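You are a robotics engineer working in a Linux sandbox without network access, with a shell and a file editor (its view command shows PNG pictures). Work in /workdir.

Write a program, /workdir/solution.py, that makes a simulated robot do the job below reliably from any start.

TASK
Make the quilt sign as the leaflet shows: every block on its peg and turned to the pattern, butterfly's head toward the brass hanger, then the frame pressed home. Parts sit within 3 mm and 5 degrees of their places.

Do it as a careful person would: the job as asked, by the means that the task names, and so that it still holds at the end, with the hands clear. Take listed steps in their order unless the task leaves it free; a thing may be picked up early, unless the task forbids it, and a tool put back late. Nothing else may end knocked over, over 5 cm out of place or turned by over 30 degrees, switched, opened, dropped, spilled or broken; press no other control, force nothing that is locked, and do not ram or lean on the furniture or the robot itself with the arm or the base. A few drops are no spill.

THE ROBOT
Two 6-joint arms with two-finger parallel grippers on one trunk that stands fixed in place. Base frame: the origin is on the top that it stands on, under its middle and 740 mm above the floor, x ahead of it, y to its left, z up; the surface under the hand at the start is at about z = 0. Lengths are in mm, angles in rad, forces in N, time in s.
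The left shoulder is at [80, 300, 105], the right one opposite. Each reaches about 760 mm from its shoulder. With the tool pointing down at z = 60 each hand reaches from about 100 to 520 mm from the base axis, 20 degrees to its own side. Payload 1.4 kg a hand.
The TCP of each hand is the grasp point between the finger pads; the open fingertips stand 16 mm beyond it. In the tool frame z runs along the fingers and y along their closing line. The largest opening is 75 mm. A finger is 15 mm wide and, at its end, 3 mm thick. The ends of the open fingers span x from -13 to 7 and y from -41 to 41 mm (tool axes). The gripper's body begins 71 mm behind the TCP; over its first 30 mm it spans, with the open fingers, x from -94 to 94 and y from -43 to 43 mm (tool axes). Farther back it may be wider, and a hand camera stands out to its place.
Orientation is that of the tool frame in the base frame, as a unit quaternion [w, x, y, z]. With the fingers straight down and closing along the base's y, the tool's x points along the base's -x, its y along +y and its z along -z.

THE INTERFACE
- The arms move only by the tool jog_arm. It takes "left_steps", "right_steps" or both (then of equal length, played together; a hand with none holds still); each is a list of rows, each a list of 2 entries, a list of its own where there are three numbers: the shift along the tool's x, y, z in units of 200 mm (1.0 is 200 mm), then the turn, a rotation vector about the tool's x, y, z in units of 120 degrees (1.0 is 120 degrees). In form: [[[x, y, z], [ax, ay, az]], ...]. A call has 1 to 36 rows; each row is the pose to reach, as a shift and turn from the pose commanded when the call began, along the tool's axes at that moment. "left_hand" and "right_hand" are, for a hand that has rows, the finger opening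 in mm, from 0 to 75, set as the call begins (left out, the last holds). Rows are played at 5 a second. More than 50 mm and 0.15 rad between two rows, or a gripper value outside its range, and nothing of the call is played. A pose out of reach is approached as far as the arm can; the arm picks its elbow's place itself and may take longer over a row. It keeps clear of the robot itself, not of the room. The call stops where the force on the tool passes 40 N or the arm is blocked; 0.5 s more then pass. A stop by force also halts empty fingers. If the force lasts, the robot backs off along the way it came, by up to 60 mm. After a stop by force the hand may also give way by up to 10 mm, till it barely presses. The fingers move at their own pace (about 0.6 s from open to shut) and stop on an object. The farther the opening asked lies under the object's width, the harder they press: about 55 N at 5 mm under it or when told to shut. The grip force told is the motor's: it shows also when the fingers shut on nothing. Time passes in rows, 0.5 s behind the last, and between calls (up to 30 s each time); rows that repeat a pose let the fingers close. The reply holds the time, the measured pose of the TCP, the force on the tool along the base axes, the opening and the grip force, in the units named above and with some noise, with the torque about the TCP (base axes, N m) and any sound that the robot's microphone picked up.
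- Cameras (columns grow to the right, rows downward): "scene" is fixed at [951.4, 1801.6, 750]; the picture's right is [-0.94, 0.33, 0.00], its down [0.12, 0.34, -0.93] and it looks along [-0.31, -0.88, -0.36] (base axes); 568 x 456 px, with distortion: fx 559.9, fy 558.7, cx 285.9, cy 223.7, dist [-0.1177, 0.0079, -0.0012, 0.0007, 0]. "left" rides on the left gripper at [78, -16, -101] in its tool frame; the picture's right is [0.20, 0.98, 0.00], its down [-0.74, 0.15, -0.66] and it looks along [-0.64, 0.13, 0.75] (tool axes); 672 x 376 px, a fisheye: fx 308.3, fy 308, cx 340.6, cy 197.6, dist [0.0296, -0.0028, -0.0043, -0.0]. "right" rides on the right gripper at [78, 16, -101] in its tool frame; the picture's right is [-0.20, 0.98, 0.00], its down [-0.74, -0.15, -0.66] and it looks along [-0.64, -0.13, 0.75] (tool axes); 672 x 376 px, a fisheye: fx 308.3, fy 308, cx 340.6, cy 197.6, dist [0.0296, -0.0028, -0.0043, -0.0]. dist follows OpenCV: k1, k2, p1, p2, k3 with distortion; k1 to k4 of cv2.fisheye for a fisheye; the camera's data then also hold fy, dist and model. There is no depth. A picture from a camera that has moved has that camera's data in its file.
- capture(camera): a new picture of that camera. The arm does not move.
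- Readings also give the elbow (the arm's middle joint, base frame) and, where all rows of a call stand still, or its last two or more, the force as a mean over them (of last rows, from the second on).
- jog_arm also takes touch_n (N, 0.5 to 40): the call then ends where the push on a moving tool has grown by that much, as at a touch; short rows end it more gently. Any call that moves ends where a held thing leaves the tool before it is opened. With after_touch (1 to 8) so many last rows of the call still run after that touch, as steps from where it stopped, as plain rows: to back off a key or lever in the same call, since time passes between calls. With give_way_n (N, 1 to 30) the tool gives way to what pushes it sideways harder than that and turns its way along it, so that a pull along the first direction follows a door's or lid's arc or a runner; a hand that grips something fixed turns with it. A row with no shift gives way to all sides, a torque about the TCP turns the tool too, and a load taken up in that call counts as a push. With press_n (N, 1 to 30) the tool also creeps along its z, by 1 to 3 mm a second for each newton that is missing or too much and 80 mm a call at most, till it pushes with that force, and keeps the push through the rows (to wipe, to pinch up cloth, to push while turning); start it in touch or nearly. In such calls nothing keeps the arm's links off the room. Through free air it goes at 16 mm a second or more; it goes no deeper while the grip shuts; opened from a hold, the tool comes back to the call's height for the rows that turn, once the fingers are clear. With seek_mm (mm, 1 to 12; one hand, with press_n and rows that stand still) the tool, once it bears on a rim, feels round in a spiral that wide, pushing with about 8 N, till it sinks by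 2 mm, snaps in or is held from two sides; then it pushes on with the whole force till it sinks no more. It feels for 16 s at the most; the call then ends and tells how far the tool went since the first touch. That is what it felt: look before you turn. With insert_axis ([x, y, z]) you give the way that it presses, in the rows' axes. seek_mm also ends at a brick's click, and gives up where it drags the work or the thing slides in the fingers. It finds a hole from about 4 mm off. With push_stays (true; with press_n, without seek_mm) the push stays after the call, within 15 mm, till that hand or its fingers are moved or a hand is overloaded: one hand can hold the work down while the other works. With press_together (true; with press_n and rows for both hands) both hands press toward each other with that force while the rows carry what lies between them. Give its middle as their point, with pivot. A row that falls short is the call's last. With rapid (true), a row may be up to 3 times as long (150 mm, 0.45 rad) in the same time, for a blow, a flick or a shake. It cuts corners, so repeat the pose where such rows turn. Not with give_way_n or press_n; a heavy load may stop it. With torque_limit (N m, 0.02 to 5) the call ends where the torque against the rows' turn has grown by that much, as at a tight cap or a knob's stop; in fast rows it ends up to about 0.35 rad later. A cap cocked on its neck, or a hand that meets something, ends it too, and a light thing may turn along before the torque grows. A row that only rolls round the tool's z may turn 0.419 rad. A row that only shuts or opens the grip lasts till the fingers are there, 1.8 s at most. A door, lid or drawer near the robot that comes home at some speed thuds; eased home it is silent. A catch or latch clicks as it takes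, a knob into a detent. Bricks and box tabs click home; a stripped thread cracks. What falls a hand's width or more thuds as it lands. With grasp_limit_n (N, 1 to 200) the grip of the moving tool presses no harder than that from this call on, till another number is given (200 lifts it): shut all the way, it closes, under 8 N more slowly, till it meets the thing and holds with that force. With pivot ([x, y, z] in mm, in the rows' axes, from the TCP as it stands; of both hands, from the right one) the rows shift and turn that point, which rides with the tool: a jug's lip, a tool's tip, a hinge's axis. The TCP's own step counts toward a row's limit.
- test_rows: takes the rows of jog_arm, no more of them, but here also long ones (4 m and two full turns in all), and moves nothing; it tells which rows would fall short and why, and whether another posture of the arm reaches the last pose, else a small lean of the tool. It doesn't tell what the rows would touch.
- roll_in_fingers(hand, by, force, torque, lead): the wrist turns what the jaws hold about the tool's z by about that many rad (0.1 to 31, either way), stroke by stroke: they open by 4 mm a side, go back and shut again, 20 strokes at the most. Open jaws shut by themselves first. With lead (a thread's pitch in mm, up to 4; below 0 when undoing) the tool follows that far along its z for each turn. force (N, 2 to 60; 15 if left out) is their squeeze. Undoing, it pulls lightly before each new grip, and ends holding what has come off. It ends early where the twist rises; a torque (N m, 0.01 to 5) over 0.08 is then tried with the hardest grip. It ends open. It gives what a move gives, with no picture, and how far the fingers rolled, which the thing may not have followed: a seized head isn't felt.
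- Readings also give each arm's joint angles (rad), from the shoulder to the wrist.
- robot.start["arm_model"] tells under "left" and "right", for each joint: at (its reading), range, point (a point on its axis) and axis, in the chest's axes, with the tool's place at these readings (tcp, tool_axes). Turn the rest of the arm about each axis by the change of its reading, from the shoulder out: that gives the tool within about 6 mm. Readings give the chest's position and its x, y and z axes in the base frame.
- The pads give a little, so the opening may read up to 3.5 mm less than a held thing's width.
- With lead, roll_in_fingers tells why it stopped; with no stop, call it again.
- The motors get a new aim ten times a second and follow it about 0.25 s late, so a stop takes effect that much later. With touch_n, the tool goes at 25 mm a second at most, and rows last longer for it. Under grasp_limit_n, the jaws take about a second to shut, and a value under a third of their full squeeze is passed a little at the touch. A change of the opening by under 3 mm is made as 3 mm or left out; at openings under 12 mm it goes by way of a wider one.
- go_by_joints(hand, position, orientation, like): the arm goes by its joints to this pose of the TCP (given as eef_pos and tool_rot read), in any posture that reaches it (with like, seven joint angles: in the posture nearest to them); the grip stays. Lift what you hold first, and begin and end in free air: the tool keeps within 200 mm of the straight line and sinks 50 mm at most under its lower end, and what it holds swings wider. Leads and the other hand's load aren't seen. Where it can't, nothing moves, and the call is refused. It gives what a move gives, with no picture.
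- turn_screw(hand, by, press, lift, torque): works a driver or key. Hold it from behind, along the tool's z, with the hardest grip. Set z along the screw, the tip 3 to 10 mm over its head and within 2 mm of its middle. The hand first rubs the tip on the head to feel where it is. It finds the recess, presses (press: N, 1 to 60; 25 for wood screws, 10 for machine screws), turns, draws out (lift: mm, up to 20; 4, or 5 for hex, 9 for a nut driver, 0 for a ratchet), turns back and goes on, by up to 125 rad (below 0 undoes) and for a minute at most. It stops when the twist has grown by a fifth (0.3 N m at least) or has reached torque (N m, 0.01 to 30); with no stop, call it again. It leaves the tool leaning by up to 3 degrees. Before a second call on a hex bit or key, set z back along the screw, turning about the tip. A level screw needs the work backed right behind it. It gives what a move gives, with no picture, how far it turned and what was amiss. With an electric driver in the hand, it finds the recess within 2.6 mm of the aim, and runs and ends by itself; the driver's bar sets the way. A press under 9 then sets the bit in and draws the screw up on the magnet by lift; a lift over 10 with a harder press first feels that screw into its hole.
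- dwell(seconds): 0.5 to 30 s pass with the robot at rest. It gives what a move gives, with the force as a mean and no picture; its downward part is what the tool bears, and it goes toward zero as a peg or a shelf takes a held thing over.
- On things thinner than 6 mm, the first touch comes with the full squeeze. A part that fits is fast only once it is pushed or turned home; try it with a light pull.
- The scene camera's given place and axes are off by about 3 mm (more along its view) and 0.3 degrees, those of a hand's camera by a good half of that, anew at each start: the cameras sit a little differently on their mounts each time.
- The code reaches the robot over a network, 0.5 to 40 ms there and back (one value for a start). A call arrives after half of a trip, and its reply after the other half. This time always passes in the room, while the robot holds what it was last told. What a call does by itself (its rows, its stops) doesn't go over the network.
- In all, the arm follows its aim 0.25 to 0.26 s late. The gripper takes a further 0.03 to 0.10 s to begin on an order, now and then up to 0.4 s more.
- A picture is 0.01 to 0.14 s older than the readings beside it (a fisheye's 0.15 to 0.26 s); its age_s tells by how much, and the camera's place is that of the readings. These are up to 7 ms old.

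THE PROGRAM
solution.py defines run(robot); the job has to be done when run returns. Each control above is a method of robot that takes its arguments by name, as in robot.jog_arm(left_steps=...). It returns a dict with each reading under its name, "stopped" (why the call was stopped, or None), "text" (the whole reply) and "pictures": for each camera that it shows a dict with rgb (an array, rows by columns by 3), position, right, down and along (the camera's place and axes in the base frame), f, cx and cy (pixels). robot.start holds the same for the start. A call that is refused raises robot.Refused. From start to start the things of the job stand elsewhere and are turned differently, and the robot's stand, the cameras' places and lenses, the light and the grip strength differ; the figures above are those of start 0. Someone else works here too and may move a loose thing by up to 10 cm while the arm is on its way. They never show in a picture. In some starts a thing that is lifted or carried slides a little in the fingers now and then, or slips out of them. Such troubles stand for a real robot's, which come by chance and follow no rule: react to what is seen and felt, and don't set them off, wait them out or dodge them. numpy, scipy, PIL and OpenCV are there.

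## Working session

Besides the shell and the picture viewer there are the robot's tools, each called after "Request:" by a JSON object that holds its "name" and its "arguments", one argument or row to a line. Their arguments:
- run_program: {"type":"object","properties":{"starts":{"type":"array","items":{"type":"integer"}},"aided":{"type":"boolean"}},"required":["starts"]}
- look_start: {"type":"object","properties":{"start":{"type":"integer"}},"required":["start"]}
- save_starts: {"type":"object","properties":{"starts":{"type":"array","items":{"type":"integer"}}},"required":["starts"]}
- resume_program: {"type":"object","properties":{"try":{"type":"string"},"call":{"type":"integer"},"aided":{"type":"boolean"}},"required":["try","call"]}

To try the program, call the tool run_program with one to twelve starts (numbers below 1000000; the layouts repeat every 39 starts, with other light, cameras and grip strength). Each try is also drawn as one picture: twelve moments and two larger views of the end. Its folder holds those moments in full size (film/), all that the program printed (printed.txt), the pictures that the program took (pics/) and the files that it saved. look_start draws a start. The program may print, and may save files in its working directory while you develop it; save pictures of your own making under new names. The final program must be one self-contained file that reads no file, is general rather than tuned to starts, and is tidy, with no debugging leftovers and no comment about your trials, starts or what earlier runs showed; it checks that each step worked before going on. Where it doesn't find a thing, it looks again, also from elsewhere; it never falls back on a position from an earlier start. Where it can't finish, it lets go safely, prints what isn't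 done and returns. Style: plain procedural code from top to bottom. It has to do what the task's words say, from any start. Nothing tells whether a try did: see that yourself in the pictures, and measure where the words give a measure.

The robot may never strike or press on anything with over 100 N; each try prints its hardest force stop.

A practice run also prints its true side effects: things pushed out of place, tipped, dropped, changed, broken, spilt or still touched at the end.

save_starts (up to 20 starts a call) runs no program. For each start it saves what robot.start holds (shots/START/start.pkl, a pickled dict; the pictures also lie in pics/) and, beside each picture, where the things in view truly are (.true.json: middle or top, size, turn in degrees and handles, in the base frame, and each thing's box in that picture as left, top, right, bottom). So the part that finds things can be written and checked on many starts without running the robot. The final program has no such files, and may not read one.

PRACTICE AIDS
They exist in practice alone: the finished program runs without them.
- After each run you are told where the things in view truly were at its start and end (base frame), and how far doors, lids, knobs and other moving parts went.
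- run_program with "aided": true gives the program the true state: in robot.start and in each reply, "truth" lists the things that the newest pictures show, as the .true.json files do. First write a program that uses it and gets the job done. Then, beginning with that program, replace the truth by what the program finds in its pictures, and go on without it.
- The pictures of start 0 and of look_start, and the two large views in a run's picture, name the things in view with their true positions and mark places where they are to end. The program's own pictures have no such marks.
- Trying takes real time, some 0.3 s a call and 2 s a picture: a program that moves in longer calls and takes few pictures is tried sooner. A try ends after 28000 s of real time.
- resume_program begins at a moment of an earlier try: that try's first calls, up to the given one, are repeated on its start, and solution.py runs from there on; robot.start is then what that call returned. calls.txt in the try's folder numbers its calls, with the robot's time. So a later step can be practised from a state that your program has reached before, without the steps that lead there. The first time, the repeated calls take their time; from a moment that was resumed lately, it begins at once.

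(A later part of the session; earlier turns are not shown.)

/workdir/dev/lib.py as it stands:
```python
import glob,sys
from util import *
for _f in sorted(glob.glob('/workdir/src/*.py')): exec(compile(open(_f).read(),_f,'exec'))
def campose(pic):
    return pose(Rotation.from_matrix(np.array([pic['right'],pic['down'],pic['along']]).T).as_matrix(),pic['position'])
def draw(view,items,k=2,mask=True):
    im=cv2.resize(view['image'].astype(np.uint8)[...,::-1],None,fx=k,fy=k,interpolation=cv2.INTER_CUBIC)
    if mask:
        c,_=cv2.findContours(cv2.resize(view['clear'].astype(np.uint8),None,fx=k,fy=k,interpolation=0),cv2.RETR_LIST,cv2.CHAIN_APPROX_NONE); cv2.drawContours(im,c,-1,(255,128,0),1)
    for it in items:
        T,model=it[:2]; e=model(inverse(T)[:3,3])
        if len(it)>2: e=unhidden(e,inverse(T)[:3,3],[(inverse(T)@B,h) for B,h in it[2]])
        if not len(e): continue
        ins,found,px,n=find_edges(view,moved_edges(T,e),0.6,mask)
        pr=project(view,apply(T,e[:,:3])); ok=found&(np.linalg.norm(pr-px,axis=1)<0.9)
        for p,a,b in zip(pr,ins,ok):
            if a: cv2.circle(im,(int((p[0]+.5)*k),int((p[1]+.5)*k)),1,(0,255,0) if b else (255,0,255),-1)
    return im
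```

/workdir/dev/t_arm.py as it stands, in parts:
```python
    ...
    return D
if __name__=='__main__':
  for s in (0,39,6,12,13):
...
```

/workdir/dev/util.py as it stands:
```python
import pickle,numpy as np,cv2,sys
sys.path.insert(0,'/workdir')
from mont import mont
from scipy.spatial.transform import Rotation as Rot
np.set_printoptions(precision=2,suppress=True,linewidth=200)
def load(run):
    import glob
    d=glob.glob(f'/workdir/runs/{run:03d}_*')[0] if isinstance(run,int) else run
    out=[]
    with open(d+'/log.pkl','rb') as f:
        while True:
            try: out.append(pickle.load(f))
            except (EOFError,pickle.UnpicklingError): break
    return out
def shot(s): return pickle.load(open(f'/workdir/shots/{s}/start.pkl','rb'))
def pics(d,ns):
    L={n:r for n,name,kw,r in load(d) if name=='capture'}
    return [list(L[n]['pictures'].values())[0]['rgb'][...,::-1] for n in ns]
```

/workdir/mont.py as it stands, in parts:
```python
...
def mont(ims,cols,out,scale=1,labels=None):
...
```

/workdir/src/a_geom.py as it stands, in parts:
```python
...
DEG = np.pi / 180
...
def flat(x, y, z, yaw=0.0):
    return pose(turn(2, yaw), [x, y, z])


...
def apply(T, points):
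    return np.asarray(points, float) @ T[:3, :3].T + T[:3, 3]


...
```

View /workdir/v/a.png

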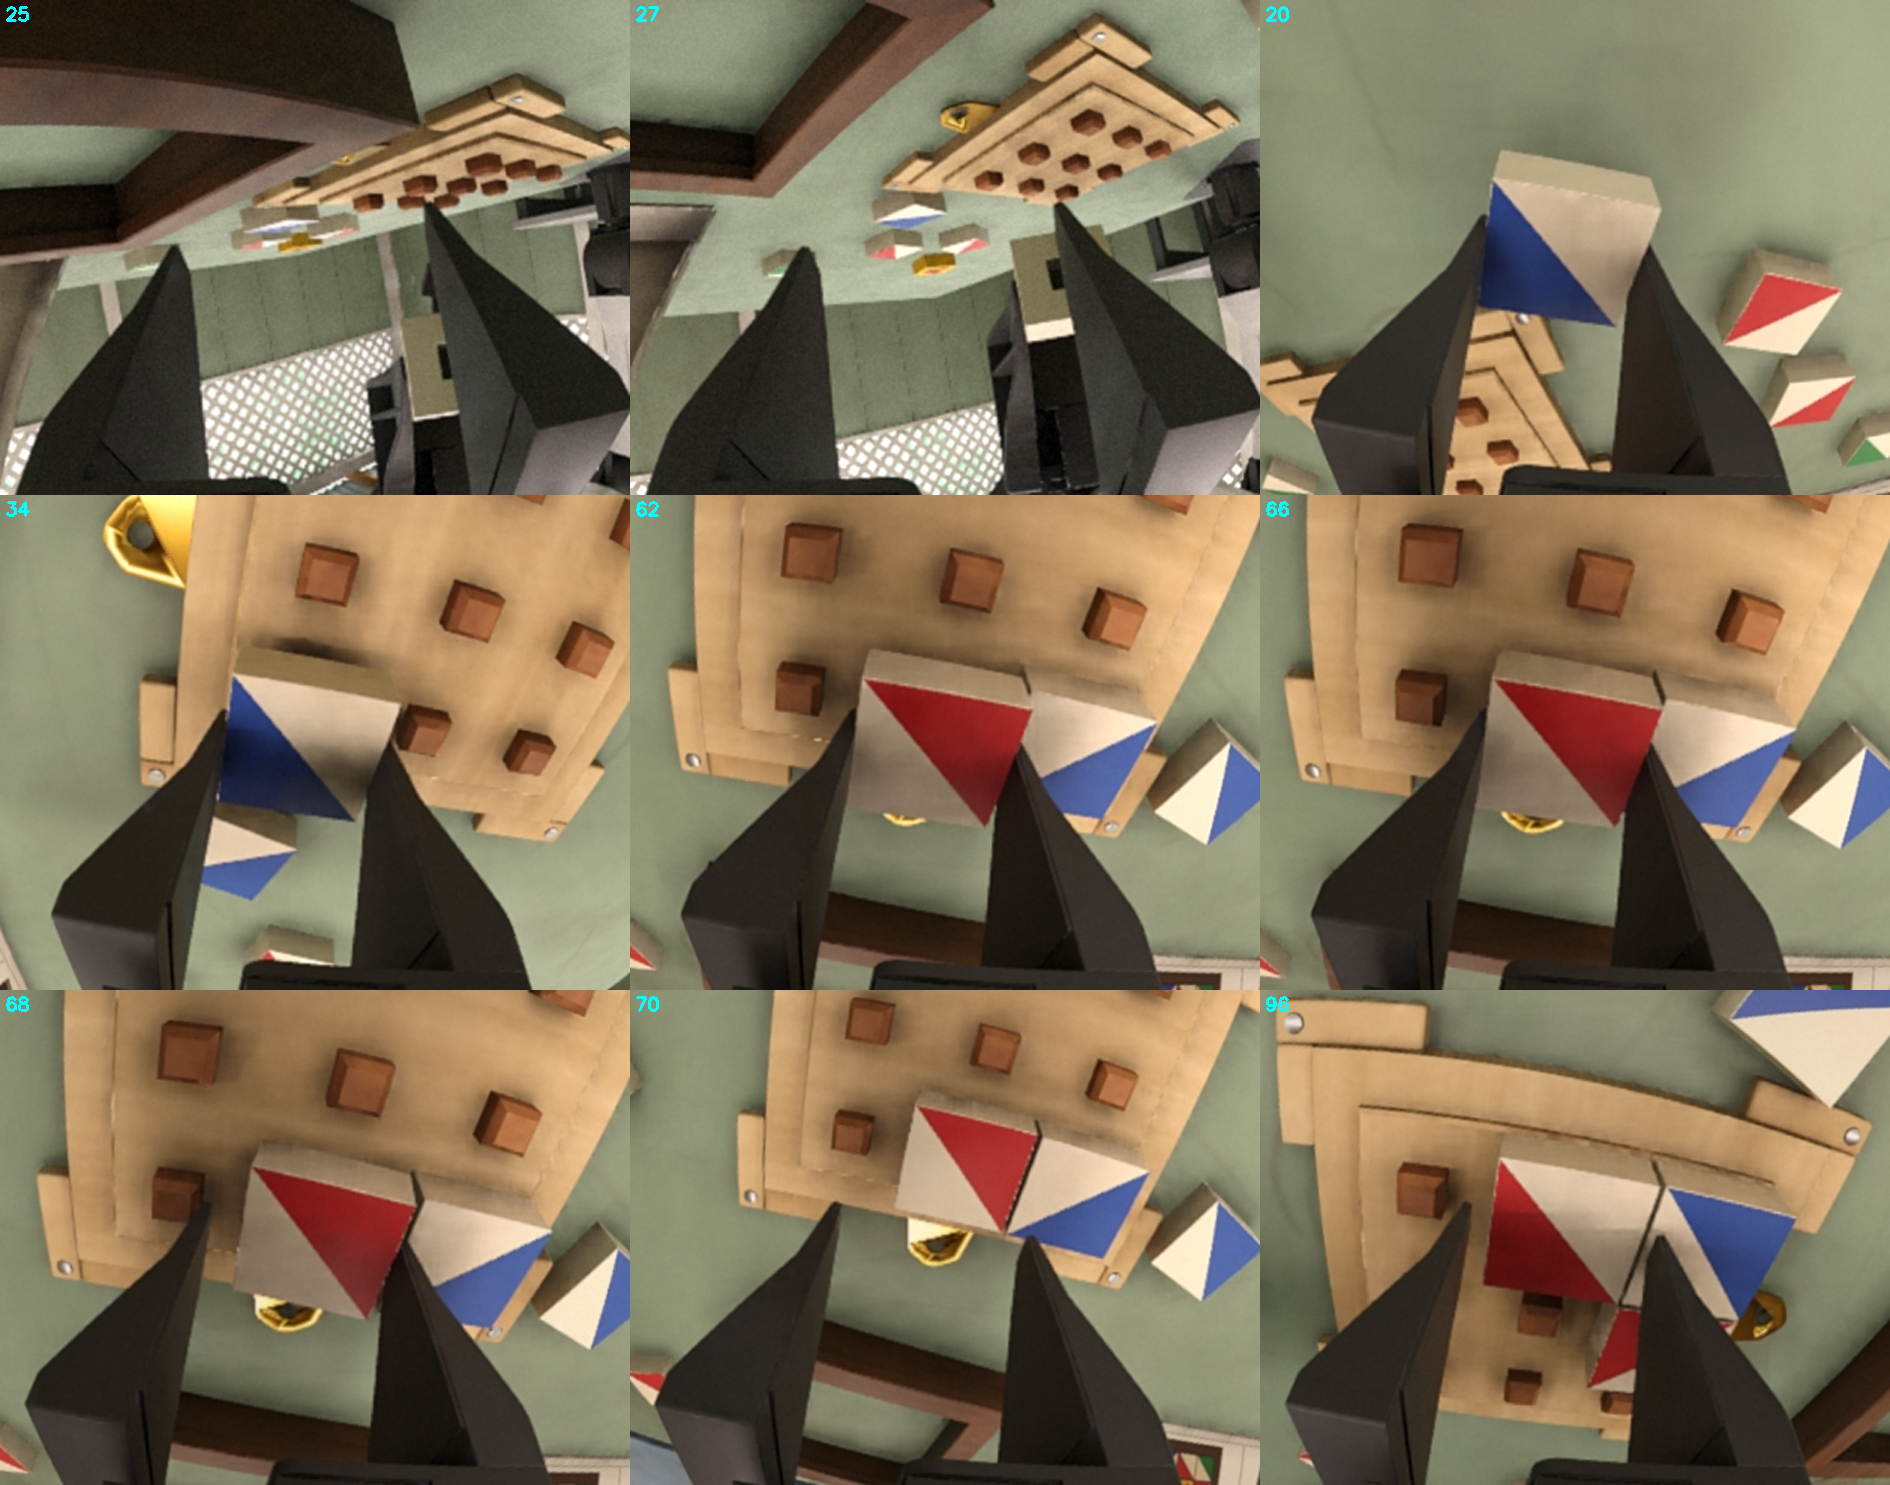

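```bash
cd /workdir/dev; cat > lay.py <<'E'
from lib import *
import json
def layout(s):
    d={}
    for c in ('scene','left','right'):
        for t in json.load(open(f'/workdir/shots/{s}/pics/000_{c}.true.json'))['things']: d[(t['name'],tuple(t['centre']))]=t
    return list(d.values())
if __name__=='__main__':
    L=load('/workdir/runs/005_start0'); ns=[n for n,name,kw,r in L if name=='capture' and 'right' in r['pictures']]
    mont(pics('/workdir/runs/005_start0',ns[:4]),2,'/workdir/v/a.png',1.3,ns)
    ims=[]
    for s in range(39):
        im=np.full((340,260,3),255,np.uint8); px=lambda p:np.stack([(p[...,0]+150)/4.5,(750-p[...,1])/4.5],-1).round().astype(np.int32)
        for t in layout(s):
            n=t['name']; a,b=np.array(t['size'][:2])/2
            P=apply(flat(*t['centre'],t['yaw']*DEG),[[a,b,0],[-a,b,0],[-a,-b,0],[a,-b,0]])
            col=(0,0,255) if 'red q' in n else (255,0,0) if 'blue q' in n else (0,160,0) if 'green q' in n else (0,200,230) if 'butterfly b' in n else (30,60,110) if 'frame' in n else (120,180,220) if 'board' in n else (130,130,130)
            cv2.fillPoly(im,[px(P)],col)
        for y in (300,-300): cv2.circle(im,tuple(px(np.array([60,y])).tolist()),int(465/4.5),(0,0,0),1); cv2.circle(im,tuple(px(np.array([60,y])).tolist()),8,(0,0,0),-1)
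        cv2.circle(im,tuple(px(np.array([0,0])).tolist()),8,(90,0,0),-1); cv2.putText(im,str(s),(3,20),0,0.7,(0,0,0),2); im[:,-1]=0; im[-1]=0
        ims.append(im)
    mont(ims,8,'/workdir/v/b.png')
E
python3 lay.py
```

```text
(no output)
```

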